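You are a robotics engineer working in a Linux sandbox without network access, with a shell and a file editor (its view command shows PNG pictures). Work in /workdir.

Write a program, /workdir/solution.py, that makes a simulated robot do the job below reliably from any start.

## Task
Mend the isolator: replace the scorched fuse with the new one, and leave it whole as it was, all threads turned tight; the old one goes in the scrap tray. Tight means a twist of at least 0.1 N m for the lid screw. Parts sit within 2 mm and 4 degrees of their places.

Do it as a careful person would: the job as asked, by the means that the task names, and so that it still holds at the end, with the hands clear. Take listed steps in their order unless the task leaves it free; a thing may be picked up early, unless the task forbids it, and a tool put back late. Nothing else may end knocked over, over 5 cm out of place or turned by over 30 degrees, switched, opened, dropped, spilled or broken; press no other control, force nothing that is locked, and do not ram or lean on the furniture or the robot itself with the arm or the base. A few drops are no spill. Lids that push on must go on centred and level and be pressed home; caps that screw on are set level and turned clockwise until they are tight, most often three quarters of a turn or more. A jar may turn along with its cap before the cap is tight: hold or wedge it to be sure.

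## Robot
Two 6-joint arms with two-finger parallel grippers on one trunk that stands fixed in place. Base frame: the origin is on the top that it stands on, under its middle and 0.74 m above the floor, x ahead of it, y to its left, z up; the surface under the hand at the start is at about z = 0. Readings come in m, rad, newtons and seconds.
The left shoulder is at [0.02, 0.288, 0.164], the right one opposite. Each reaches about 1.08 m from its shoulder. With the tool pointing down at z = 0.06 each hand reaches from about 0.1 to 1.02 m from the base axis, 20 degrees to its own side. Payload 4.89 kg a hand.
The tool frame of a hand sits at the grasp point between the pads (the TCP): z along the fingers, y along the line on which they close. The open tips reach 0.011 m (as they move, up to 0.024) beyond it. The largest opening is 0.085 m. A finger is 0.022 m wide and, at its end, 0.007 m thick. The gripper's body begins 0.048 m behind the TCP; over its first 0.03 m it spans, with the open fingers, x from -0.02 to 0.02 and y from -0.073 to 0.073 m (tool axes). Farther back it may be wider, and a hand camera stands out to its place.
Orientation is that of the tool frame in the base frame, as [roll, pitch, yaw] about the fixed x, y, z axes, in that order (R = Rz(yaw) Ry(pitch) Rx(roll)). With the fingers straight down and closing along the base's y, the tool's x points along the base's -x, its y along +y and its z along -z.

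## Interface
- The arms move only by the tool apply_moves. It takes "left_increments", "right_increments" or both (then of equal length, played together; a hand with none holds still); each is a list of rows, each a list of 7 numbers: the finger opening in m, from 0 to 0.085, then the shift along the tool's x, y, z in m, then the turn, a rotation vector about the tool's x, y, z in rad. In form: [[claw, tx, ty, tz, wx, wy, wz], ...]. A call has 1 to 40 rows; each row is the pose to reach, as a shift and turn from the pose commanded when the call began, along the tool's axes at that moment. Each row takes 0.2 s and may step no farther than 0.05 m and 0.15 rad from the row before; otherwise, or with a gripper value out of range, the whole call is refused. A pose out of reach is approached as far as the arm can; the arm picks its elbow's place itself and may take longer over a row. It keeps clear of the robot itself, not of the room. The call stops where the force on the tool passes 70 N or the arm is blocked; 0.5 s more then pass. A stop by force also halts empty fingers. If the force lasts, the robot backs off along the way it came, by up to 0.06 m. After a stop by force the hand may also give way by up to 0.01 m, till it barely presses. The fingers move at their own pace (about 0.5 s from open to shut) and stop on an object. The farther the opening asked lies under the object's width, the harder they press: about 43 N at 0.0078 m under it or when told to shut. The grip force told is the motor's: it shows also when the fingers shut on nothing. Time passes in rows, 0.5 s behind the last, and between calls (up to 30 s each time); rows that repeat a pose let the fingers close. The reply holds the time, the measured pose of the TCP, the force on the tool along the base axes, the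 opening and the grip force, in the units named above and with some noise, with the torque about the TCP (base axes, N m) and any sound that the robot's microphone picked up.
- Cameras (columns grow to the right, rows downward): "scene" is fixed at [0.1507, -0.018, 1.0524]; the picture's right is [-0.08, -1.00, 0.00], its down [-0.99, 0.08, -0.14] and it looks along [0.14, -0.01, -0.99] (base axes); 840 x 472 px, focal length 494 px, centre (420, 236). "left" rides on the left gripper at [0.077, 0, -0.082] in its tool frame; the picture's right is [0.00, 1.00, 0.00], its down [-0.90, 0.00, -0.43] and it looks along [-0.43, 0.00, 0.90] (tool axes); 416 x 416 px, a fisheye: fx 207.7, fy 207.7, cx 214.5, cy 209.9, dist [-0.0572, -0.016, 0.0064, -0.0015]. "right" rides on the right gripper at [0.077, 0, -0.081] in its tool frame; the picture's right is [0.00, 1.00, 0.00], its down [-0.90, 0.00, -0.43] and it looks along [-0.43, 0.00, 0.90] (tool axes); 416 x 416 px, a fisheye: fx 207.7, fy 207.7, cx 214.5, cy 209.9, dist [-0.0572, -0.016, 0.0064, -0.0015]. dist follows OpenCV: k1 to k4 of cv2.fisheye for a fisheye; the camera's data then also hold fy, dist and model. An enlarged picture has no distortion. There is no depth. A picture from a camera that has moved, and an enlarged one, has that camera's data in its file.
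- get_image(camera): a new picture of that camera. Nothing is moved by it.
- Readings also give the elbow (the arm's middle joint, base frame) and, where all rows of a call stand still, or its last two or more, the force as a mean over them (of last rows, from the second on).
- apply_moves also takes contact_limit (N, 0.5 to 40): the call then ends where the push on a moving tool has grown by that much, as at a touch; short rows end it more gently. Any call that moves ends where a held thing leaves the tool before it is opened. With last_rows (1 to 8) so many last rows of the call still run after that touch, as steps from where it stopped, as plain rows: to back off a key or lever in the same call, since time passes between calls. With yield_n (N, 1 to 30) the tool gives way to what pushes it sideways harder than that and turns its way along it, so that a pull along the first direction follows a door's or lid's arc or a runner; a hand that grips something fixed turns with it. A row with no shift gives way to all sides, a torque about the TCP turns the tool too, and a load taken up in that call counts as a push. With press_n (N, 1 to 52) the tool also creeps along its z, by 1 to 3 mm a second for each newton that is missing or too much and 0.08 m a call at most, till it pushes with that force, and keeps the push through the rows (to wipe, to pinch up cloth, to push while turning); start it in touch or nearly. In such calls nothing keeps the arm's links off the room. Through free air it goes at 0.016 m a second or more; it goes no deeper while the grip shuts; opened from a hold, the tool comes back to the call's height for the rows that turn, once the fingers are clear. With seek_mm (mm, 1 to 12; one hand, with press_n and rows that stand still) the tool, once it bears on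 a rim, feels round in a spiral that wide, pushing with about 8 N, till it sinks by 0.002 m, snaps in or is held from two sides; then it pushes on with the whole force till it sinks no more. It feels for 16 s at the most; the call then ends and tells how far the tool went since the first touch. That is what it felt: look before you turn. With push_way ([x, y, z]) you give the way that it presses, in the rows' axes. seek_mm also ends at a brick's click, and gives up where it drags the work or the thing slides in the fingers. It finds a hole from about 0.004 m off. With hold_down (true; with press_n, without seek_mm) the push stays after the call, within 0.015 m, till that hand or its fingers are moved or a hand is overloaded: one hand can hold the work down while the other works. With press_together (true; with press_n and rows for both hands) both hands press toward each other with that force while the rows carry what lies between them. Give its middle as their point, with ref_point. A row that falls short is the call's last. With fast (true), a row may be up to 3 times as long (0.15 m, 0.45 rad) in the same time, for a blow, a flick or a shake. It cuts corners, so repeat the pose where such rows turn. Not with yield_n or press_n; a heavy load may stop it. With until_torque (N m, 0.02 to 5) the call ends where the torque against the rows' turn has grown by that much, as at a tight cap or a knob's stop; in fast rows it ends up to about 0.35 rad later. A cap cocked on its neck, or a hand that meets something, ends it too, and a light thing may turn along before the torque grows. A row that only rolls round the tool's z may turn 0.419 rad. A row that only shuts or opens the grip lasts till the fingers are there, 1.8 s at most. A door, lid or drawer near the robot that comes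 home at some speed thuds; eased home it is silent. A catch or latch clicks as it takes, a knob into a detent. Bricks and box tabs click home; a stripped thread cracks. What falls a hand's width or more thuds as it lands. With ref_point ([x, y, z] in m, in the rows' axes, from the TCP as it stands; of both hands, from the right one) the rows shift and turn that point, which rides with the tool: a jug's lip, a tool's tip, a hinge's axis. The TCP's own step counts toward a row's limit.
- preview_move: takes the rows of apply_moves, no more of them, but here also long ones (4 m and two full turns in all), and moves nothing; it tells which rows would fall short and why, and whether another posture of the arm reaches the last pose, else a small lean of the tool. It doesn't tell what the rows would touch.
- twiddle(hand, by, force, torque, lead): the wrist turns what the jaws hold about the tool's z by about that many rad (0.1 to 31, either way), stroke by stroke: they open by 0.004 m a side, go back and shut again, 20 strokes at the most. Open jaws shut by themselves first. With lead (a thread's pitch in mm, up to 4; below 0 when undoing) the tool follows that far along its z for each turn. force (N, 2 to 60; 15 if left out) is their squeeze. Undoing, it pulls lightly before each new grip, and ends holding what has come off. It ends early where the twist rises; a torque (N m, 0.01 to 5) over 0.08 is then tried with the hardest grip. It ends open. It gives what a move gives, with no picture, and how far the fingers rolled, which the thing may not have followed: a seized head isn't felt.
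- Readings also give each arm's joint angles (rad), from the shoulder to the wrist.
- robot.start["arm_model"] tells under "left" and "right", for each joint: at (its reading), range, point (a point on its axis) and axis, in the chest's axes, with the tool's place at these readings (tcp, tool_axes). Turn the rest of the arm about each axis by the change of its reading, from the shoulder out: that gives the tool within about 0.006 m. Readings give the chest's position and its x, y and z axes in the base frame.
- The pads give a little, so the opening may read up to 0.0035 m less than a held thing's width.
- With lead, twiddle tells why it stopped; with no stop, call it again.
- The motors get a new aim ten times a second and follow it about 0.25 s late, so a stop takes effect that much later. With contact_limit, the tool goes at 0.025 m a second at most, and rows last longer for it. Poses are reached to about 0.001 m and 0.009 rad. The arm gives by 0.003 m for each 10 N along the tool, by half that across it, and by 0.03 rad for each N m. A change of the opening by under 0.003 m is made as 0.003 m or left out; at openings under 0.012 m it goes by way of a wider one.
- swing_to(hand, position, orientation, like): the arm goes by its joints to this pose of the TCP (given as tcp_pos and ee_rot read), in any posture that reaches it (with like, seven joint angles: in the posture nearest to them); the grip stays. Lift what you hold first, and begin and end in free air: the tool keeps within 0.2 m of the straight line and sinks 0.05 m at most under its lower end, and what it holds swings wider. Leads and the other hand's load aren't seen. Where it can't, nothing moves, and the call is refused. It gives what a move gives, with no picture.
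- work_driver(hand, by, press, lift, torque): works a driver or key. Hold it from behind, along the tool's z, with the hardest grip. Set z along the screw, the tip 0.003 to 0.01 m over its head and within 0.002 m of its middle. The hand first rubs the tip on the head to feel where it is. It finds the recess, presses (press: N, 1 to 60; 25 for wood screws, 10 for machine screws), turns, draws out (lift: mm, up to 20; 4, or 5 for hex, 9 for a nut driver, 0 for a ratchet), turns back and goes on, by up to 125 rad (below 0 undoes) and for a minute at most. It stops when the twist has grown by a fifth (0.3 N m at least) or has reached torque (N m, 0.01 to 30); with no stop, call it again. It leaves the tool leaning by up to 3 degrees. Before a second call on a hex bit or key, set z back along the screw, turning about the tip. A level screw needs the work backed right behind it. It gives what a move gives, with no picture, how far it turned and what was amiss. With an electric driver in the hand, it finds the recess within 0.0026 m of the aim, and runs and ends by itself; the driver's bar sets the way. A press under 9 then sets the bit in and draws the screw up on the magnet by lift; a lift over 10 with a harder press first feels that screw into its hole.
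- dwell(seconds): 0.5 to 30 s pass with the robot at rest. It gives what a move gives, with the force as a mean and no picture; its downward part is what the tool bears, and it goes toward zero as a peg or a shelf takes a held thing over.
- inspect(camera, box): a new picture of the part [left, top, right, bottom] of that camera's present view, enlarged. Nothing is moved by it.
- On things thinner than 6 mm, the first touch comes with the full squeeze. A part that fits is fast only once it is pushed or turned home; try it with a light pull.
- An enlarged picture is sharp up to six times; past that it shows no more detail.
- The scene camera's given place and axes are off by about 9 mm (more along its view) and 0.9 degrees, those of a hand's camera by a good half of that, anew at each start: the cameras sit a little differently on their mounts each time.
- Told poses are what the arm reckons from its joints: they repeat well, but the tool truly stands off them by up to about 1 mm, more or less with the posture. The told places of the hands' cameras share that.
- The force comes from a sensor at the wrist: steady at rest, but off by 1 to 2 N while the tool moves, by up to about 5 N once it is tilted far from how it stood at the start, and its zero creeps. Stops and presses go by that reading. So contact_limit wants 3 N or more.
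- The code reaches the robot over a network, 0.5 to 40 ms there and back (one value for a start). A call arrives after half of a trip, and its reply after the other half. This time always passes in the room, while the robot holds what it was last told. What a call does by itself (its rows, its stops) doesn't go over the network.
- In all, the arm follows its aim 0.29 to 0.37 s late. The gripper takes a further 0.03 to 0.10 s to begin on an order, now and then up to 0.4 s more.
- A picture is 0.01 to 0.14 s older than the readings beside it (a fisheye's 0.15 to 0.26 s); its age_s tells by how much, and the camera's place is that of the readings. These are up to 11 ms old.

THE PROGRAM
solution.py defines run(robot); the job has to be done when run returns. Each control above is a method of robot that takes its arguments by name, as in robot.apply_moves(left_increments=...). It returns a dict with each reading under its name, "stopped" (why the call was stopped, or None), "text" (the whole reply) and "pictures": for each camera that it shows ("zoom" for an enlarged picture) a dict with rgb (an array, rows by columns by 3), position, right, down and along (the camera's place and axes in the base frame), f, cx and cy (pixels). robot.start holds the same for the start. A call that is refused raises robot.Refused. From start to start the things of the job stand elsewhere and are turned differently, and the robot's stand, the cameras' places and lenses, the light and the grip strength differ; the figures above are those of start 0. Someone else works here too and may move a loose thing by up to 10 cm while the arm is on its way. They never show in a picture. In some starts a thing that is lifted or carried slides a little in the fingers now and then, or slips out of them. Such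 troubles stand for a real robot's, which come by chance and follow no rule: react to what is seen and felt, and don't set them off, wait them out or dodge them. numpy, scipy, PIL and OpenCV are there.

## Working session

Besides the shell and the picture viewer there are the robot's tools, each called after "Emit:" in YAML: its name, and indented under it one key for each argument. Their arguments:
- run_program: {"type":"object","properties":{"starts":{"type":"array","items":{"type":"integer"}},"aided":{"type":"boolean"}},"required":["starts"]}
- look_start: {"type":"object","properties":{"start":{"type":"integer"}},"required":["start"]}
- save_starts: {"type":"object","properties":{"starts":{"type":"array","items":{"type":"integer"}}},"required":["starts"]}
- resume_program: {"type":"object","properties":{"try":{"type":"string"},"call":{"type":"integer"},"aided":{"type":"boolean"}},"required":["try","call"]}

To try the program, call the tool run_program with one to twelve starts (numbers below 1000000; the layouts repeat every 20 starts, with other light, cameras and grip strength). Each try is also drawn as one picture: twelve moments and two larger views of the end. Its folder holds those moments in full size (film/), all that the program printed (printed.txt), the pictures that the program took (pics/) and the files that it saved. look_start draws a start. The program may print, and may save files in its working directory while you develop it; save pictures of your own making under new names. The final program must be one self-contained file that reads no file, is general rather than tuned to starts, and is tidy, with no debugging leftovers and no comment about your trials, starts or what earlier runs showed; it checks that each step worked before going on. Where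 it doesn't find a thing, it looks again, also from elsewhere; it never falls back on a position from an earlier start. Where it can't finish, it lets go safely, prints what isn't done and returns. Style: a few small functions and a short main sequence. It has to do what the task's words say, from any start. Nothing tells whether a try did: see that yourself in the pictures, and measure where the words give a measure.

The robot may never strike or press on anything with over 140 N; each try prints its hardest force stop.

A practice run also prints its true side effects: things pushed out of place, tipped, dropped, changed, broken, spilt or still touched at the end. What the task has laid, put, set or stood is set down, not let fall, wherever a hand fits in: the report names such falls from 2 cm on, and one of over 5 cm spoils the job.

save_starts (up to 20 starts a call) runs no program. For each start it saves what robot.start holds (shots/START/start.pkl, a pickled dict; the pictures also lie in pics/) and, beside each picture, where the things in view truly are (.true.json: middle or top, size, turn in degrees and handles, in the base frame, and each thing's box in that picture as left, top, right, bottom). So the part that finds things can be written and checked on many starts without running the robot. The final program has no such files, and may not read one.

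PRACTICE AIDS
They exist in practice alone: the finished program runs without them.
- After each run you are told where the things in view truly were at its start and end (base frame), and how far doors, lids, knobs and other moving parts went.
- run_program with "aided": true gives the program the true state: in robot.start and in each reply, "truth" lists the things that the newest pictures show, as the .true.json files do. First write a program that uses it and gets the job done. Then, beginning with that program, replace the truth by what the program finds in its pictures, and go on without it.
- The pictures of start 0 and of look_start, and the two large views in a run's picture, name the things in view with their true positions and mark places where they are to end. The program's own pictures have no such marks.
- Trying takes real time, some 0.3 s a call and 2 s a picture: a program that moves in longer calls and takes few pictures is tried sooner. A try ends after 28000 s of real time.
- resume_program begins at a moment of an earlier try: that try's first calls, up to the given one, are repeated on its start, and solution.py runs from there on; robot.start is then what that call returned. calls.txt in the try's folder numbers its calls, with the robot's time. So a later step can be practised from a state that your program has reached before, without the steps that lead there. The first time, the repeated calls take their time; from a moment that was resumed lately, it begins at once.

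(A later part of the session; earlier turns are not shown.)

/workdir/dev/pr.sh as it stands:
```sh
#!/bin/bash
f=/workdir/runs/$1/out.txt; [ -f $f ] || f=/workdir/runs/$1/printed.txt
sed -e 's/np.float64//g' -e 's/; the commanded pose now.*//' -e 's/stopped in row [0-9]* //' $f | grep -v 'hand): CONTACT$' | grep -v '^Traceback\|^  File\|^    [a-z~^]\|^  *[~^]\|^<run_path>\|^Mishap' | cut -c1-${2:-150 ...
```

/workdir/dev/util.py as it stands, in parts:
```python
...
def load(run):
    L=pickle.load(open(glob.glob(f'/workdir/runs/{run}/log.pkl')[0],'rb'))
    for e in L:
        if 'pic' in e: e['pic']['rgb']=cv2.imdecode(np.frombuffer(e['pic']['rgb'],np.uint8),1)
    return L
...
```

```bash
cd /workdir/dev && ./pr.sh 051_start3230 170 | awk '/== put the guard back/,0' | head -150
```

```text
== put the guard back 218 367
!! choose 0.01 [ 0.2337 -0.0815  0.145 ]
   sight isolator [ 0.099 -0.088] [0.1  0.92 0.89]
   sight guard [-0.2924  0.9363] [-0.2   0.77  0.98]
!! HIT 228 put the guard back
   [228 t380] (right hand): the force on the tool passed its limit at 70 N (the readings are from after the stop)
grasp        [228 t380] r p[ 0.4706 -0.1288  0.025 ] F[ 0.3 -0.2  1.3] M[0.07 0.04 0.03] gap 0.0439
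   bias guard [0.1003 0.7414 0.6287] 0.94
   gauge guard [ 0.53  0.24  0.4   0.4  -0.15  0.15] [-0. -0. -0.]
   settled [ 0.4666  0.4161 15.6036]
   touched [-0.3266  0.4403  0.2994] [ 0.  -0.4  1.4]
   pressed [0.1654 0.6635 0.2988] [-1.7 -1.1  9.1]
== put the lid back 242 403
!! choose 0.01 [ 0.2337 -0.0816  0.145 ]
   sight isolator [-0.3555  0.2847] [-0.01  0.87  0.9 ]
   sight lid [-0.3447  0.5811] [-0.09  0.81  0.66]
grasp        [253 t422] r p[ 0.5062 -0.42    0.0347] F[ 0.8 -0.5  0.4] M[0.07 0.05 0.01] gap 0.012
   bias lid [-0.1794  0.4635 -0.4078] 0.63
   gauge lid [0.85 0.75 0.74 0.74 0.75 0.5 ] [-0.  0.  0.]
   settled [ 0.1989 -0.3688 18.2202]
   dip 0 [ 0.2989 -0.0688  9.6202]
   head 0.996 0.074
      T [('isolator lid', [0.237, -0.091, 0.069], -71.0, 0, None), ('lid screw', [0.209, -0.008, 0.059], 15.0, 4, None), ('lid screw', [0.267, -0.174, 0.059], 65.0, 0, No
   head 0.993 0.976
      T [('isolator lid', [0.237, -0.091, 0.069], -71.0, 0, None), ('lid screw', [0.209, -0.008, 0.059], 15.0, 4, None), ('lid screw', [0.267, -0.174, 0.059], 65.0, 0, No
   touched [ 0.7948 -0.3701  4.7202] [ 1.7  0.4 -3.8]
   pressed [0.4423 0.1457 2.0305] [-2.1  0.7  7.5]
   pushed 15 [1.5175 0.1263 2.7713] [-1.2 -0.1 16. ]
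!! mishap 279 456 the lid does not come out
== tighten the lid screws 280 458
   sight screwdriver [0.076  2.8908] [-0.02  0.81  0.97]
grasp        [287 t471] r p[ 0.2422 -0.465   0.1993] F[ 0.5 -1.1  0.5] M[ 0.16  0.04 -0.04] gap 0.042
   bias screwdriver [ 0.045  -0.0539  1.8224] 0.94
   gauge screwdriver [ 0.06  0.36  0.35  0.34 -0.03  0.09] [0.5 5.5 0. ]
   [299 t499] heard: click
bar          [299 t499] l p[ 0.3224 -0.0958  0.2342] F[-1.6  1.4 -0.2] M[-0.02  0.07 -0.14] gap 0.0852
   sight lid [ 0.4234 -0.3724] [0.44 0.79 0.92]
   gauge screwdriver [0.   0.37 0.33 0.33 0.04 0.07] [ 1.1  8.3 -0. ]
   tip touch [-0.4325  0.3065 -2.5636]
   tip [2.0931 1.9211 0.013 ] 0.73
   sight lid [0.2114 0.0101] [-0.22  0.78  0.96]
   touch [-0.5577 -0.4006  7.6809]
   run [ 0.8484 -1.3615  3.0943] [ 1.8 -1.1 -2.4] [-0.25 -0.07  0.  ]
   run [ 3.7571 -0.4608 -0.7607] [1.9 0.2 7.4] [ 0.01 -0.26  0.03]
   run [ 1.4113  0.1142 -2.5573] [-0.2 -0.7  6.2] [-0.01  0.14  0.06]
   run [ 1.1591  0.11   -2.5747] [ 0.1 -0.4  7. ] [-0.11  0.09  0.05]
   run [ 1.4071  0.3253 -2.8504] [0.8 0.3 7.1] [ 0.04 -0.1   0.06]
   run [ 1.6635  0.7185 -3.1391] [-0.4 -1.   9.3] [-0.17  0.25  0.09]
   sight lid [1.2787 2.4563] [0.52 0.78 0.83]
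   gauge screwdriver [ 0.    0.46  0.38  0.35 -0.02  0.29] [ 7.7 -5.2  2.5]
   tip touch [-0.0321 -0.1014 -0.3777]
   tip [6.9163 3.6    0.1501] 0.78
   sight lid [-0.2525 -0.1571] [0.14 0.76 0.74]
   touch [-0.4318 -1.0137  2.9121]
   run [ 1.5185 -0.5752  1.1762] [ 2.1 -0.1  4.1] [-0.04 -0.34  0.07]
   run [ 2.5278 -0.1455  0.8075] [3.1 0.4 4.3] [ 0.08 -0.43  0.12]
   run [ 2.6147 -0.0667  0.7102] [3.  0.1 5.9] [ 0.   -0.39  0.08]
   run [ 2.6147 -0.0667  0.7102] [2.4 0.3 7. ] [ 0.06 -0.41  0.07]
   run [2.9628 0.1376 0.7285] [-1.3 -1.4 12.6] [-0.16 -0.05  0.07]
   run [2.9628 0.1376 0.7285] [ 2.2 -0.2  6.9] [ 0.   -0.45  0.06]
   run [3.0368 0.3397 0.7379] [ 2.2 -0.4  7.8] [-0.13 -0.39  0.03]
   run [ 2.8368 -0.0603  0.4379] [ 1.2 -0.2  9.4] [-0.17 -0.08  0.05]
   run [3.1057 0.0466 0.3547] [3.7 0.5 8.3] [ 0.1  -0.7   0.06]
   run [3.0979 0.5651 0.3547] [ 1.3  0.1 11.1] [-0.24 -0.37  0.  ]
   run [3.1979 0.4651 0.3547] [3. 1. 8.] [ 0.12 -0.5   0.06]
   run [3.1979 0.5651 0.3547] [ 1.8  0.  10.8] [-0.03 -0.29  0.09]
   run [3.1979 0.5651 0.3547] [2.7 0.7 9.4] [-0.02 -0.49  0.06]
   run [3.2979 0.8651 0.5547] [3.2 1.  8.3] [ 0.16 -0.58  0.04]
   run [3.3979 0.8651 0.4547] [2.4 0.2 9.9] [-0.01 -0.5   0.06]
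   gauge screwdriver [-0.    0.84  0.82  0.82 -0.05  0.59] [ 2.6 -2.6 -0. ]
bar          [360 t582] l p[ 0.323  -0.0955  0.235 ] F[-1.5  1.7  0.5] M[ 0.    0.09 -0.14] gap 0.0852
   sight lid [0.8501 0.5777] [0.13 0.78 0.78]
   gauge screwdriver [ 0.91  0.83  0.75 -0.05 -0.02  0.52] [0. 0. 0.]
   tip touch [ 0.7845 -0.0254  1.066 ]
   tip [2.1466 0.8378 0.0208] 0.78
   sight lid [-0.2813 -0.2656] [-0.09  0.77  0.73]
   touch [-0.461  -0.0202  3.7294]
   run [ 1.9113 -0.0344  0.8538] [ 1.7 -0.2  3.6] [-0.03 -0.16  0.07]
   run [ 2.0295 -0.4693  0.7656] [ 1.4 -0.2  7.1] [-0.04 -0.18  0.06]
   run [ 2.0295 -0.4693  0.7656] [ 2.6 -0.3  6.1] [ 0.24 -0.27  0.11]
   run [2.1504 0.1157 0.7624] [ 1.3 -0.2  7.8] [-0.07 -0.13  0.07]
   run [ 2.4103 -0.1032  0.7686] [ 1.4 -0.8  8.7] [-0.23 -0.07  0.08]
   run [ 2.3691 -0.2174  0.6757] [ 1.6 -0.7  8.5] [-0.02 -0.27  0.08]
   run [2.5846 0.1984 0.673 ] [ 1.7 -0.8  7.8] [-0.12 -0.08  0.1 ]
   run [ 2.8583 -0.0272  0.7797] [ 0.9  0.  10.5] [-0.1  -0.09  0.06]
   run [3.0889 0.1648 0.7916] [ 0.8 -0.1  9.7] [-0.13 -0.11  0.03]
   run [3.265 0.261 0.697] [ 2.4 -0.1  8.2] [ 0.08 -0.28  0.07]
   run [3.4229 0.3474 0.705 ] [ 1.6 -0.3  8.8] [ 0.09 -0.23  0.09]
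   run [3.3817 0.3764 0.6954] [2.  1.1 7.4] [ 0.38 -0.33  0.06]
   run [3.7044 0.8092 0.7096] [3.4 0.2 7.2] [ 0.1  -0.54  0.11]
   run [3.8601 0.5725 0.6207] [ 1.8  0.1 11.6] [-0.01 -0.32  0.08]
   run [4.2086 0.8755 0.7338] [3.4 0.5 9.4] [ 0.13 -0.57  0.08]
   sight lid [0.4984 0.2556] [0.13 0.78 0.78]
   gauge screwdriver [0.05 0.71 0.51 0.56 0.   0.4 ] [ 2.8 -0.9  0.9]
   tip touch [ 0.1403 -0.86   -0.6268]
   tip [0.2219 0.0422 0.0002] 0.8
   sight lid [-0.2098  0.0131] [-0.16  0.76  0.64]
   touch [ 1.2471 -0.6877  1.8098]
   run [ 1.0921 -0.4769  0.9186] [ 1.5 -0.1  4.9] [-0.05 -0.18  0.04]
   run [ 1.2115 -0.2676  0.9175] [1.3 0.2 7.2] [-0.03 -0.05  0.04]
   run [ 1.2954 -0.6857  0.9186] [1.7 0.  6.4] [-0.02 -0.28  0.05]
   run [ 1.5437 -0.4837  0.9283] [1.9 0.4 5.9] [ 0.01 -0.3   0.04]
   run [ 1.4401 -0.5741  0.9283] [1.7 0.1 5.8] [ 0.15 -0.15  0.07]
   run [ 1.5598 -0.2655  0.9272] [ 1.5 -0.2  8.9] [ 0.06 -0.19  0.09]
   run [ 1.514  -0.3728  0.9334] [ 1.7 -0.4  8.7] [-0.08 -0.3   0.08]
   run [ 2.0381 -0.0742  0.8501] [ 0.5 -0.4 10.6] [-0.04  0.13  0.08]
   run [ 2.0381 -0.0742  0.8501] [2.3 0.  8. ] [ 0.01 -0.43  0.06]
   run [2.1081 0.0365 0.8377] [1.8 0.3 8.9] [-0.03 -0.23  0.04]
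   run [2.4098 0.2326 0.856 ] [ 0.9  0.  11.5] [-0.14 -0.32  0.03]
   run [2.794  0.1147 0.7578] [ 0.7 -0.8 13.6] [-0.03  0.04  0.11]
   run [2.8396 0.4235 0.7703] [ 2.4 -0.4  9.1] [ 0.   -0.4   0.06]
   run [3.2082 0.5317 0.7818] [ 2.   0.  10.3] [-0.06 -0.18  0.08]
   run [3.0921 0.4136 0.7836] [ 1.3  0.3 11.6] [ 0.13 -0.22  0.09]
   sight lid [0.3366 0.1392] [0.28 0.79 0.71]
   gauge screwdriver [0.04 0.79 0.75 0.69 0.37 0.44] [ 3.3 -1.8  1.1]
   tip touch [-1.4009  0.5371  0.154 ]
   tip [2.1515 1.327  0.0132] 0.73
   sight lid [0.202  0.0849] [-0.1   0.77  0.65]
   touch [0.3416 0.6812 1.9799]
   run [1.3566 1.8996 0.7983] [ 0.  -0.2  9.2] [-0.03  0.19  0.09]
   run [0.8904 2.1579 0.7947] [ 0.7 -0.1  6.4] [-0.04  0.1   0.06]
   run [1.3278 1.2036 1.0031] [ 0.1 -0.7  9. ] [0.03 0.15 0.09]
   run [1.2625 1.0856 0.9924] [-0.2  0.   6.9] [0.04 0.1  0.07]
   run [1.1625 0.6856 0.9924] [ 0.4 -0.5  6.5] [0.01 0.05 0.07]
   run [1.4432 0.3721 0.9917] [ 0.6 -0.4  6.3] [-0.04 -0.05  0.02]
   run [1.0821 1.1993 0.9938] [ 0.1 -0.2  9. ] [-0.04  0.13  0.08]
   run [0.8904 1.5579 0.9947] [0.2 0.8 7.9] [ 0.04 -0.05  0.05]
   run [1.0821 1.1993 0.9938] [-0.5  0.4  9.3] [0.02 0.27 0.04]
   run [0.8904 1.6579 0.9947] [0.2 0.4 8.8] [-0.01  0.11  0.05]
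   run [1.1821 1.7993 0.5938] [-0.9 -0.3 11.9] [0.04 0.43 0.09]
   run [1.1477 2.317  0.6051] [-0.6 -0.3 11.8] [-0.07  0.08  0.06]
   run [0.8987 2.3165 0.5958] [0.6 0.2 9.7] [-0.04 -0.24  0.04]
   run [1.4311 1.5999 0.6031] [-1.  -0.6 12.3] [0.07 0.42 0.1 ]
   run [1.2394 1.9585 0.604 ] [ 0.2 -0.3 10. ] [-0.06  0.    0.08]
!! mishap 451 691 a lid screw does not turn
   sight tool block [-0.4502  0.291 ] [-0.05  0.75  0.96]
   gauge screwdriver [0.09 0.84 0.82 0.31 0.14 0.58] [ 3.  -2.3  1. ]
   tip touch [0.1378 0.1687 0.2976]
   tip [-1.2427 -1.8953  0.0056] 0.79
   sight tool block [-0.0568 -0.0588] [-0.04  0.73  0.96]
   stow [ 0.3834  1.1039 60.2628] [ 0.6 -0.9 -2.3]
   sight tool block [-0.1241 -0.1623] [0.02 0.75 0.96]
   gauge screwdriver [ 0.84  0.43  0.36  0.01 -0.02  0.32] [ 0.  0. -0.]
   tip touch [0.5087 0.262  0.0679]
   tip [-0.0855 -0.0235 -0.0002] 0.77
   sight tool block [0.0635 0.0696] [0.01 0.7  0.96]
   stow [0.2635 1.0724 7.1946] [ 0.6 -1.  -2.6]
   sight screwdriver [0.4078 3.158 ] [-0.21  0.81  0.97]
grasp        [491 t742] r p[ 0.2419 -0.4633  0.1993] F[ 0.7 -1.   3.1] M[ 0.07  0.16 -0.07] gap 0.042
   bias screwdriver [0.0508 0.3274 1.9934] 0.94
```

```bash
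cd /workdir/dev && ./pr.sh 051_start3083 170 | awk '/== put the lid back/,/== tighten/' | head -90; head -30 ../runs/050_start3230/calls.txt | cut -c1-200; cat ../runs/050_start3230/printed.txt
```

```text
== put the lid back 272 448
   sight isolator [0.0039 0.1666] [0.05 0.81 0.89]
   sight lid [ 0.2529 -1.1621] [-0.04  0.8   0.72]
grasp        [282 t462] r p[ 0.1483 -0.1417  0.0343] F[ 0.2  0.3 -0.2] M[-0.02  0.04  0.  ] gap 0.012
   bias lid [-0.7732  0.0448 -0.2031] 0.96
   gauge lid [0.61 0.71 0.68 0.67 0.64 0.21] [ 0.   0.5 -0. ]
   settled [-0.1979  0.1876 18.4295]
   dip 0 [ 0.0047 -0.2017  9.261 ]
   head 0.998 0.975
      T [('isolator lid', [0.314, -0.066, 0.069], -79.0, 0, None), ('lid screw', [0.297, 0.02, 0.059], 12.0, 0, None)]
   head 0.996 0.487
      T [('isolator lid', [0.314, -0.066, 0.069], -79.0, 0, None), ('lid screw', [0.297, 0.02, 0.059], 12.0, 0, None)]
   touched [-0.1901  0.7409  3.9231] [ 0.9  3.4 -4. ]
   pressed [-0.2906  0.6996  1.5762] [-1.3  0.5  5. ]
   pushed 15 [0.7493 0.7343 2.6953] [ 0.2  0.2 12.4]
!! mishap 308 496 the lid does not come out
== tighten the lid screws 309 497
1 1.1 s apply_moves
2 2.4 s apply_moves
3 6.1 s apply_moves
4 8.6 s apply_moves
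5 8.6 s get_image
6 11.7 s apply_moves
7 11.7 s get_image
8 14.8 s apply_moves
9 14.9 s get_image
10 20.2 s apply_moves
11 22.7 s apply_moves
12 22.7 s inspect
13 26.6 s apply_moves
14 26.7 s inspect
15 30.6 s apply_moves
16 30.6 s inspect
17 34.6 s apply_moves
18 34.6 s inspect
19 39.5 s apply_moves
20 39.5 s get_image
21 42.7 s apply_moves
22 42.7 s get_image
23 45.8 s apply_moves
24 45.8 s get_image
25 51.1 s apply_moves
26 51.2 s inspect
27 52.6 s apply_moves
28 53.7 s apply_moves
29 54.7 s apply_moves
30 55.8 s apply_moves
Mishap: something slipped out of the fingers
Mishap: the lid does not come out
Mishap: the lid does not come out
Mishap: the lid does not come out
Mishap: the lid does not come out
Not done: undo the screws and take the lid off; take the guard off; put the scorched fuse in the scrap tray; press the new fuse in; put the guard back; put the lid back; tighten the lid screws; press the plug home
```

```bash
cd /workdir/dev && for r in ../runs/04[359]_* ../runs/051_*; do echo -n "$(basename $r): "; awk '/== put the lid back/,/== tighten/' $r/out.txt | grep -E 'touched|pressed|pushed|mishap' | sed -e 's/  */ /g' -e 's/\([0-9]\.[0-9]\)[0-9]*/\1/g' | tr '\n' ' ' | cut -c1-200; echo; done
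```

```text
043_start0:  touched [-0.1 -1.0 4.7] [ 0.1 -1.2 -2.3]  pressed [ 0.1 -0.3 2.2 ] [-1.4 -1.2 5.9]  pushed 15 [0.1 0.0 1.7] [-3.2 -3.1 12.3] 

043_start10:  touched [-0.0 0.4 4.1] [-0.5 -0.1 -2.3]  pressed [-0.0 1.1 -0.0] [-2.1 -2.4 10. ] 

043_start11:  touched [ 0.3 0.4 -0.2] [ 1. -2. 0.4]  pressed [ 0.5 0.5 -0.4] [ 0.4 -2.8 5.7] 

043_start13:  touched [-0.0 -0.0 0.7] [ 0.4 0.2 -0.8]  pressed [0.2 0.9 0.2] [-0.7 0.4 8.2] 

043_start14:  touched [-0.2 0.9 -0.0] [-0.5 -0.1 0.8]  pressed [-0.3 1.2 -0.2] [-0.7 0.5 4.9] 

043_start17:  touched [0.0 0.8 2.9 ] [-0.1 0.4 -1.7]  pressed [0.0 0.8 0.6] [-2.8 2.1 6.6] 

043_start19:  touched [ 0.3 0.2 17.6] [-0.3 -0.2 -1.5]  touched [0.2 0.2 0.5] [-0.5 0.1 -1.2]  pressed [ 0.4 1.1 -0.0] [0.4 1.3 4.5] 

043_start2:  touched [ 0.3 -0.3 3.3] [ 0.8 0.5 -0.7]  pressed [0.0 0.3 0.7] [0.7 0. 4.5] 

043_start4:  touched [-0.2 -0.0 2.7] [ 0.1 -0.3 -1.1]  pressed [-0.2 0.0 1.7] [-0.9 0.8 5.2]  pushed 15 [-0.1 0.3 1.5 ] [-1.2 -1.8 12.6] 

043_start5:  touched [ 0.5 -0.4 0.0] [0.5 0. 0.1]  pressed [ 0.3 -0.3 0.0] [-0.5 -1.8 5.9] 

043_start6:  touched [-0.3 0.7 4.6] [ 0.9 1.7 -5.9]  pressed [-0.2 -0.6 0.6] [0. 0.5 3.2] 

043_start8:  touched [0.4 0.4 2.4] [ 0. -0.1 -0.4]  pressed [1.3 0.9 0.2] [-0.1 -0.5 5.3] 

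045_start101:  touched [ 0.1 0.5 -0.2 ] [-0.4 1.1 -0.1]  pressed [ 0.3 0.6 -0.2 ] [-1.6 -0.7 7.1] 

045_start102:  touched [-0.0 0.3 3.1] [ 1.1 1.6 -5.2]  pressed [-0.1 -0.4 -0.7] [-1.6 -1.7 7.7] 

045_start103:  touched [0.1 0.4 0.5] [-0.2 0.2 -0.6]  pressed [0.4 0.1 0.0] [-0.9 2. 5.3] 

045_start107:  touched [ 0.3 -0.0 0.3] [-0.3 -0.4 -0.1]  pressed [0.7 0.1 0.3] [-2.7 -2.1 9.3] 

045_start108:  touched [0.4 0.5 1.5] [ 0. -0.4 -1. ]  pressed [0.4 0.5 0.6] [1.5 0.2 4.6] 

045_start109:  touched [0.2 0.0 0.0] [ 0.8 -1. -0.4]  pressed [ 0.4 0.1 -0.4] [-0.3 -2.2 4.4] 

045_start112:  touched [-0.1 0.0 -0.6] [ 0.5 -0.1 0.4]  pressed [ 0.0 -0.0 -0.7] [-0.2 1.3 4.2] 

045_start115:  touched [0.0 0.2 0.1] [-0.6 0.8 0.7]  pressed [-0.1 0.6 -0.0 ] [-0.1 0. 3.9] 

045_start116:  touched [0.1 0.3 3.0] [ 0.5 0.5 -0.4]  pressed [-0.0 0.7 0.0] [-1.4 3.1 3.7] 

045_start117:  touched [ 0.3 -0.2 2.7] [ 0. 0.4 -2.1]  pressed [ 0.2 0.4 -0.6] [0.8 1.1 3. ] 

045_start118:  touched [-0.0 0.1 0.3] [-0.8 0.3 -1.4]  pressed [ 0.0 0.4 -0.1 ] [-2.6 -0.8 9.5] 

045_start119:  touched [0.0 0.1 0.2] [ 0.3 -0.1 -1.1]  pressed [ 0.2 -0.0 -0.2] [-1.4 -1.8 8.2] 

049_start107:  touched [ 0.1 -0.1 0.1] [-1. -0.2 -1.7]  pressed [ 0.5 0.0 -0.3] [ 1.2 -1.1 7.5] 

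049_start109:  touched [-0.4 0.0 1.3] [ 0.5 -0.8 -0.3]  pressed [ 0.0 -0.1 -0.1 ] [-1.1 0. 6.9] 

049_start116:  touched [0.3 0.5 0.3] [ 0.7 0.9 -0.9]  pressed [ 0.5 1.1 -0.2] [-4.7 -0.5 16.8] 

049_start200:  touched [0.1 0.2 0.6 ] [ 0.5 0. -0.7]  pressed [0.0 0.5 0.1] [-0.1 -1. 4.1] 

049_start204:  touched [-0.4 -0.7 3.6] [ 0.5 0.8 -1.2]  pressed [ 0.1 -0.1 0.0] [-1.2 -0.9 4.7] 

049_start205:  touched [0.3 0.0 0.0] [-0.5 -0.9 0.4]  pressed [ 0.4 0.2 -0.0] [-2.3 -0.8 5.7] 

049_start206:  touched [ 0.3 0.3 -0.2] [-0.5 0.5 1.2]  pressed [ 0.4 0.7 -0.4] [-2. 0.4 10.5] 

049_start210:  touched [0.1 0.4 0.4] [ 0. -0.6 2.1]  pressed [-0.0 0.9 -0.0] [-0.8 -2. 6.9] 

049_start211:  touched [-0.3 -0.0 -0.0] [ 0.5 -0.4 1.5]  pressed [-0.2 0.1 -0.1] [-1.2 0.4 6. ] 

049_start213:  touched [-0.0 0.1 0.8] [ 0.7 -0.3 -0.9]  pressed [0.1 0.4 0.2] [-3.1 -0.6 10.1] 

049_start214:  touched [-0.5 -0.1 3.6] [ 0.2 -0.6 -2.2]  pressed [ 0.0 0.5 -0.2] [-1.1 2. 9.7] 

049_start217:  touched [0.3 0.2 0.5] [-0.2 0.2 -0.8]  pressed [0.5 0.4 0.0] [-1.1 -0.9 3.8] 

051_start3020:  touched [ 0.0 -0.1 0.0 ] [ 0. -0.1 -0.2]  pressed [ 0.0 -0.1 0.0 ] [-1.7 0.5 6.8] 

051_start3083:  touched [-0.1 0.7 3.9] [ 0.9 3.4 -4. ]  pressed [-0.2 0.6 1.5] [-1.3 0.5 5. ]  pushed 15 [0.7 0.7 2.6] [ 0.2 0.2 12.4] !! mishap 308 496 the lid does not come out 

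051_start3146:  touched [-0.5 0.1 3.5 ] [-0.3 0.5 -1.3]  pressed [ 0.0 1.1 -0.3] [0.1 0.8 2.5] 

051_start3167:  touched [0.5 0.4 0.3] [ 1.2 -0.3 -0.6]  pressed [0.5 0.1 0.3] [1.2 0.2 3.8] 

051_start3209:  touched [-0.2 0.0 0.7] [-0.1 0.4 -1.3]  pressed [0.0 0.4 0.3] [-0.8 -1.2 5.7] 

051_start3230:  touched [ 0.7 -0.3 4.7] [ 1.7 0.4 -3.8]  pressed [0.4 0.1 2.0] [-2.1 0.7 7.5]  pushed 15 [1.5 0.1 2.7] [-1.2 -0.1 16. ] !! mishap 279 456 the lid does not come out 
```

```bash
cd /workdir/dev && cat > x1.py <<'E'
import pickle,sys
L=pickle.load(open(f'/workdir/runs/{sys.argv[1]}/log.pkl','rb'))
last=None
for i,e in enumerate(L):
    if sys.argv[2] in e['tag'] or sys.argv[3] in e['tag']:
        s=[(t['name'][:12],t.get('centre'),t.get('yaw'),t.get('tilt')) for t in e['truth'] if t['name'] in ('isolator lid','lid screw')]
        if s!=last: print(i,e['tag'][:8],e.get('kind'),s)
        last=s
E
python3 x1.py 051_start3230 'lid back' tighten | head -20; python3 -c "
import pickle
L=pickle.load(open('/workdir/runs/051_start3230/log.pkl','rb'))
for t in L[5]['truth']: print(t)"
```

```text
46 put the  sight [('isolator lid', [0.51, -0.43, 0.013], -71.0, 0), ('lid screw', [0.482, -0.347, 0.011], 15.0, 0), ('lid screw', [0.539, -0.513, 0.011], 67.0, 0)]
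49 put the  gauge [('isolator lid', [0.237, -0.091, 0.12], -71.0, 0), ('lid screw', [0.209, -0.008, 0.11], 15.0, 0), ('lid screw', [0.267, -0.174, 0.11], 67.0, 0)]
50 put the  None [('isolator lid', [0.236, -0.091, 0.077], -71.0, 0), ('lid screw', [0.208, -0.008, 0.067], 15.0, 0), ('lid screw', [0.266, -0.174, 0.067], 67.0, 0)]
52 put the  None [('isolator lid', [0.237, -0.091, 0.069], -71.0, 0), ('lid screw', [0.209, -0.008, 0.059], 15.0, 4), ('lid screw', [0.267, -0.174, 0.059], 65.0, 0)]
54 tighten  sight [('isolator lid', [0.239, -0.091, 0.063], -70.0, 2), ('lid screw', [0.208, -0.008, 0.053], -49.0, 0), ('lid screw', [0.269, -0.174, 0.06], 0.0, 41)]
59 tighten  tip [('isolator lid', [0.239, -0.091, 0.063], -70.0, 2), ('lid screw', [0.208, -0.008, 0.053], -49.0, 0), ('lid screw', [0.269, -0.174, 0.06], -1.0, 42)]
61 tighten  sight [('isolator lid', [0.24, -0.089, 0.062], -69.0, 3), ('lid screw', [0.208, -0.007, 0.053], -57.0, 0), ('lid screw', [0.271, -0.169, 0.06], 0.0, 33)]
63 tighten  tip [('isolator lid', [0.24, -0.089, 0.062], -69.0, 3), ('lid screw', [0.208, -0.007, 0.053], -57.0, 0), ('lid screw', [0.273, -0.17, 0.055], -10.0, 23)]
65 tighten  gauge [('isolator lid', [0.241, -0.088, 0.062], -69.0, 3), ('lid screw', [0.209, -0.007, 0.053], -59.0, 3), ('lid screw', [0.274, -0.17, 0.053], 149.0, 3)]
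70 tighten  sight [('isolator lid', [0.241, -0.088, 0.062], -69.0, 4), ('lid screw', [0.209, -0.007, 0.053], -69.0, 6), ('lid screw', [0.275, -0.171, 0.053], 77.0, 4)]
72 tighten  tip [('isolator lid', [0.241, -0.088, 0.062], -69.0, 3), ('lid screw', [0.209, -0.007, 0.053], -69.0, 5), ('lid screw', [0.275, -0.171, 0.053], 77.0, 3)]
74 tighten  sight [('isolator lid', [0.241, -0.088, 0.062], -69.0, 4), ('lid screw', [0.209, -0.007, 0.053], -69.0, 6), ('lid screw', [0.275, -0.171, 0.053], 79.0, 4)]
78 tighten  sight [('isolator lid', [0.241, -0.088, 0.062], -69.0, 4), ('lid screw', [0.209, -0.007, 0.053], -69.0, 6), ('lid screw', [0.274, -0.169, 0.052], -73.0, 4)]
91 tighten  tip [('isolator lid', [0.241, -0.088, 0.062], -69.0, 3), ('lid screw', [0.209, -0.007, 0.053], -69.0, 5), ('lid screw', [0.274, -0.169, 0.053], -73.0, 3)]
93 tighten  sight [('isolator lid', [0.241, -0.088, 0.062], -69.0, 4), ('lid screw', [0.209, -0.007, 0.053], -69.0, 6), ('lid screw', [0.275, -0.169, 0.053], 166.0, 4)]
95 tighten  tip [('isolator lid', [0.241, -0.088, 0.062], -69.0, 3), ('lid screw', [0.209, -0.007, 0.053], -69.0, 5), ('lid screw', [0.275, -0.169, 0.053], 166.0, 3)]
97 tighten  gauge [('isolator lid', [0.241, -0.088, 0.062], -69.0, 4), ('lid screw', [0.209, -0.007, 0.053], -69.0, 6), ('lid screw', [0.274, -0.17, 0.053], 141.0, 4)]
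100 tighten  tip [('isolator lid', [0.241, -0.088, 0.062], -69.0, 4), ('lid screw', [0.209, -0.007, 0.053], -69.0, 5), ('lid screw', [0.274, -0.17, 0.052], 141.0, 4)]
102 tighten  sight [('isolator lid', [0.241, -0.088, 0.062], -68.0, 4), ('lid screw', [0.209, -0.007, 0.053], -69.0, 6), ('lid screw', [0.274, -0.171, 0.052], 86.0, 4)]
104 tighten  tip [('isolator lid', [0.241, -0.088, 0.062], -68.0, 4), ('lid screw', [0.209, -0.007, 0.053], -68.0, 5), ('lid screw', [0.274, -0.171, 0.052], 86.0, 4)]
{'name': 'isolator', 'centre': [0.231, -0.092, 0.026], 'size': [0.244, 0.137, 0.052], 'yaw': -71.0, 'tilt': 0, 'foot_top_z': [0.0, 0.052]}
{'name': 'isolator lid', 'centre': [0.237, -0.09, 0.059], 'size': [0.2, 0.11, 0.026], 'yaw': -71.0, 'tilt': 0, 'foot_top_z': [0.046, 0.072]}
{'name': 'new fuse', 'centre': [0.446, -0.255, 0.011], 'size': [0.058, 0.022, 0.022], 'yaw': -97.0, 'tilt': 0, 'foot_top_z': [0.0, 0.022]}
{'name': 'lid screw', 'centre': [0.208, -0.007, 0.049], 'size': [0.011, 0.011, 0.022], 'yaw': -71.0, 'tilt': 0, 'foot_top_z': [0.038, 0.06]}
{'name': 'lid screw', 'centre': [0.266, -0.173, 0.049], 'size': [0.011, 0.011, 0.022], 'yaw': -71.0, 'tilt': 0, 'foot_top_z': [0.038, 0.06]}
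{'name': 'orange service plug', 'centre': [0.253, -0.135, 0.057], 'size': [0.034, 0.048, 0.054], 'yaw': -71.0, 'tilt': 0, 'foot_top_z': [0.03, 0.084]}
{'name': 'scrap', 'top': [0.32, 0.135, 0.004], 'size': [0.124, 0.094], 'yaw': -88.0}
{'name': 'electric cross screwdriver', 'centre': [0.238, -0.466, 0.159], 'size': [0.042, 0.042, 0.134], 'yaw': -109.0, 'tilt': 0, 'foot_top_z': [0.092, 0.226]}
{'name': 'screw stand', 'centre': [0.265, -0.305, 0.009], 'size': [0.08, 0.04, 0.017], 'yaw': -92.0, 'tilt': 0, 'foot_top_z': [0.0, 0.017]}
{'name': 'way bar (green end pushed in: it drives in; red: o', 'centre': [0.234, -0.464, 0.108], 'moves': 'slides', 'axis': [-0.95, 0.32, -0.01], 'now': 0.005, 'shut_open': [-0.005, 0.005]}
{'name': 'fuse rest', 'centre': [0.35, -0.305, 0.009], 'size': [0.076, 0.052, 0.017], 'yaw': -87.0, 'tilt': 0, 'foot_top_z': [0.0, 0.017]}
{'name': 'electric cross screwdriver shaft', 'centre': [0.239, -0.466, 0.055], 'moves': 'turns', 'axis': [-0.01, 0.0, 1.0], 'pivot': [0.239, -0.466, 0.006], 'now': -0.0, 'shut_open': [0.0, 360.0]}
{'name': 'tool block', 'centre': [0.239, -0.466, 0.035], 'size': [0.105, 0.07, 0.07], 'yaw': -109.0, 'tilt': 0, 'foot_top_z': [0.0, 0.07]}
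```

```bash
cd /workdir/runs/050_start3230 && ls pics | wc -l; ls pics | grep png | tr '\n' ' '; sed -n 120,175p calls.txt | tr '\n' ';'
```

```text
174
000_left.png 000_right.png 000_scene.png 006_right.png 009_right.png 011_right.png 015_zoom.png 018_zoom.png 020_zoom.png 023_zoom.png 025_right.png 028_right.png 030_right.png 033_zoom.png 041_zoom.png 059_zoom.png 071_zoom.png 081_zoom.png 087_zoom.png 102_zoom.png 103_zoom.png 107_zoom.png 108_zoom.png 124_zoom.png 125_zoom.png 130_zoom.png 131_zoom.png 147_zoom.png 148_zoom.png 152_zoom.png 153_zoom.png 165_zoom.png 172_zoom.png 180_zoom.png 182_zoom.png 185_zoom.png 203_zoom.png 211_zoom.png 217_zoom.png 230_zoom.png 231_zoom.png 236_zoom.png 237_zoom.png 248_zoom.png 249_zoom.png 254_zoom.png 255_zoom.png 267_zoom.png 268_zoom.png 273_zoom.png 274_zoom.png 285_zoom.png 292_zoom.png 301_zoom.png 309_zoom.png 315_zoom.png 328_zoom.png 329_zoom.png 333_zoom.png 334_zoom.png 345_zoom.png 346_zoom.png 351_zoom.png 352_zoom.png 364_zoom.png 365_zoom.png 369_zoom.png 370_zoom.png 380_zoom.png 384_zoom.png 393_zoom.png 401_zoom.png 406_zoom.png 419_zoom.png 420_zoom.png 424_zoom.png 425_zoom.png 437_zoom.png 438_zoom.png 442_zoom.png 443_zoom.png 455_zoom.png 456_zoom.png 460_zoom.png 462_zoom.png 470_zoom.png 474_zoom.png 120 206.8 s apply_moves;121 206.8 s inspect;122 206.9 s inspect;123 207.9 s apply_moves;124 210.0 s apply_moves;125 211.1 s apply_moves;126 211.1 s inspect;127 211.2 s inspect;128 212.3 s apply_moves;129 213.4 s apply_moves;130 214.4 s apply_moves;131 215.5 s apply_moves;132 220.2 s apply_moves;133 222.1 s apply_moves;134 223.6 s apply_moves;135 229.1 s apply_moves;136 233.1 s apply_moves;137 233.2 s inspect;138 234.5 s apply_moves;139 235.6 s apply_moves;140 236.7 s apply_moves;141 237.8 s apply_moves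;142 241.1 s apply_moves;143 242.5 s apply_moves;144 242.6 s inspect;145 245.5 s apply_moves;146 246.8 s apply_moves;147 248.4 s dwell;148 249.8 s apply_moves;149 251.3 s apply_moves;150 254.0 s apply_moves;151 254.1 s inspect;152 258.2 s apply_moves;153 258.2 s inspect;154 262.4 s apply_moves;155 262.4 s inspect;156 269.7 s apply_moves;157 271.5 s apply_moves;158 272.8 s apply_moves;159 273.9 s apply_moves;160 275.0 s apply_moves;161 276.1 s apply_moves;162 279.3 s apply_moves;163 280.8 s apply_moves;164 282.3 s apply_moves;165 283.6 s apply_moves;166 285.1 s apply_moves;167 286.6 s apply_moves;168 288.1 s dwell;169 293.3 s apply_moves;170 297.4 s apply_moves;171 297.4 s inspect;172 298.7 s apply_moves;173 299.8 s apply_moves;174 300.9 s apply_moves;175 302.0 s apply_moves;
```

View /workdir/runs/050_start3230/film.png

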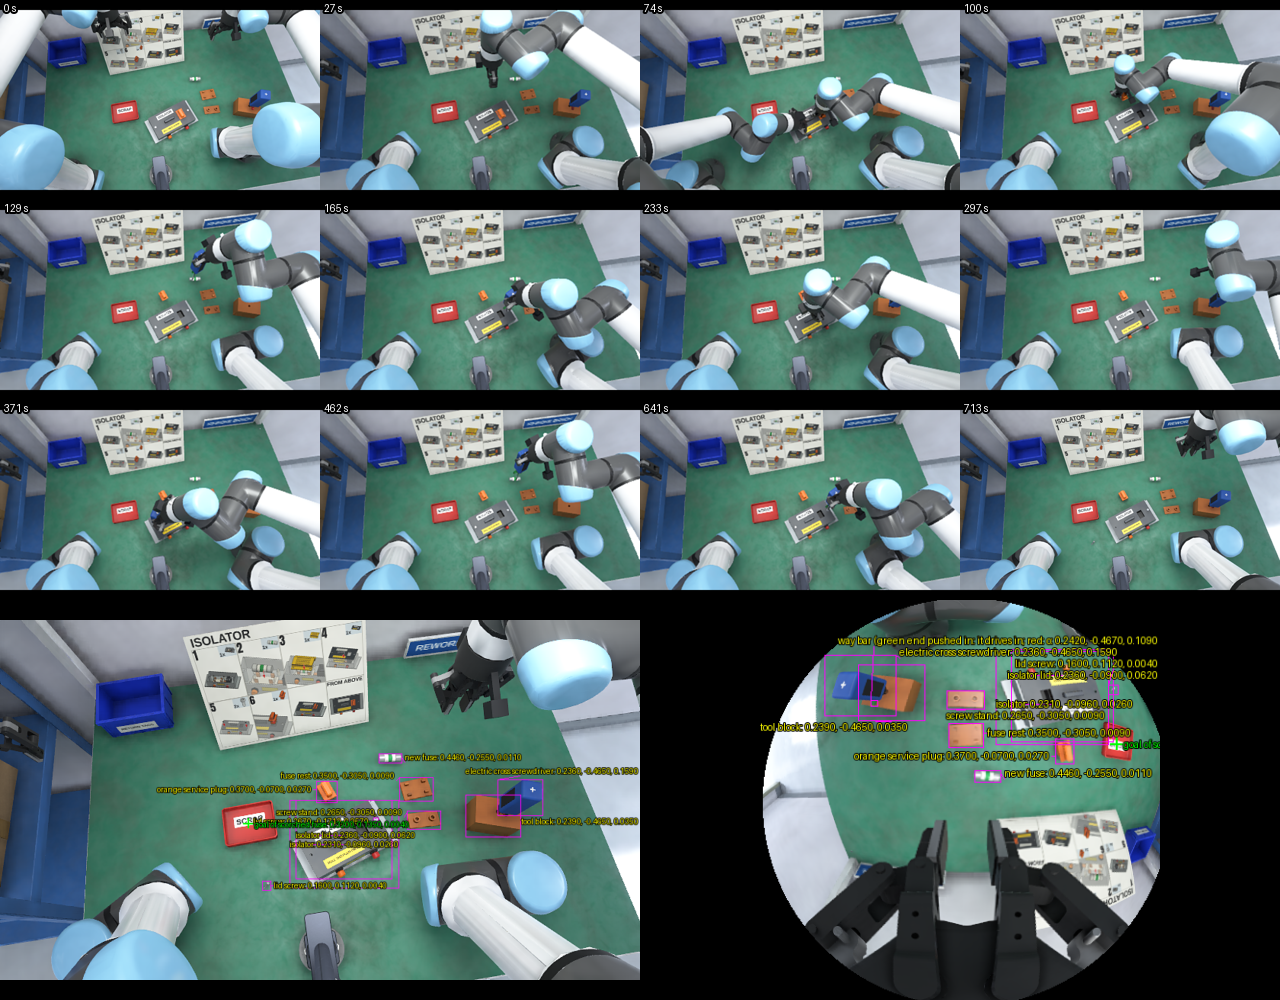

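```bash
cd /workdir/dev && cat mont.py; cd ../runs/050_start3230/pics && python3 - <<'E'
import cv2,numpy as np
n='165 172 180 182 185 230 231 236 248 254 285 292'.split()
ims=[]
for k in n:
    im=cv2.resize(cv2.imread(f'{k}_zoom.png'),(400,400),interpolation=cv2.INTER_AREA); cv2.putText(im,k,(5,20),0,0.7,(0,255,255),2); ims.append(im)
cv2.imwrite('/workdir/pics/m.png',np.vstack([np.hstack(ims[i:i+4]) for i in (0,4,8)]))
E
```

```text
import sys,glob
from PIL import Image, ImageDraw
def mont(fs,cols=4,out='/tmp/a.png',size=None):
    ims=[Image.open(f).convert('RGB') for f in fs]
    if size: ims=[i.resize((size,int(size*i.size[1]/i.size[0])),Image.LANCZOS) for i in ims]
    w=max(i.size[0] for i in ims);h=max(i.size[1] for i in ims)
    W=Image.new('RGB',(cols*w,h*((len(ims)+cols-1)//cols)))
    for j,(i,f) in enumerate(zip(ims,fs)):
        ImageDraw.Draw(i).text((3,3),f.split('/')[-1][:22],fill=(255,0,255))
        W.paste(i,((j%cols)*w,(j//cols)*h))
    W.save(out)
if __name__=='__main__':
    mont(sys.argv[2:],int(sys.argv[1]))
```

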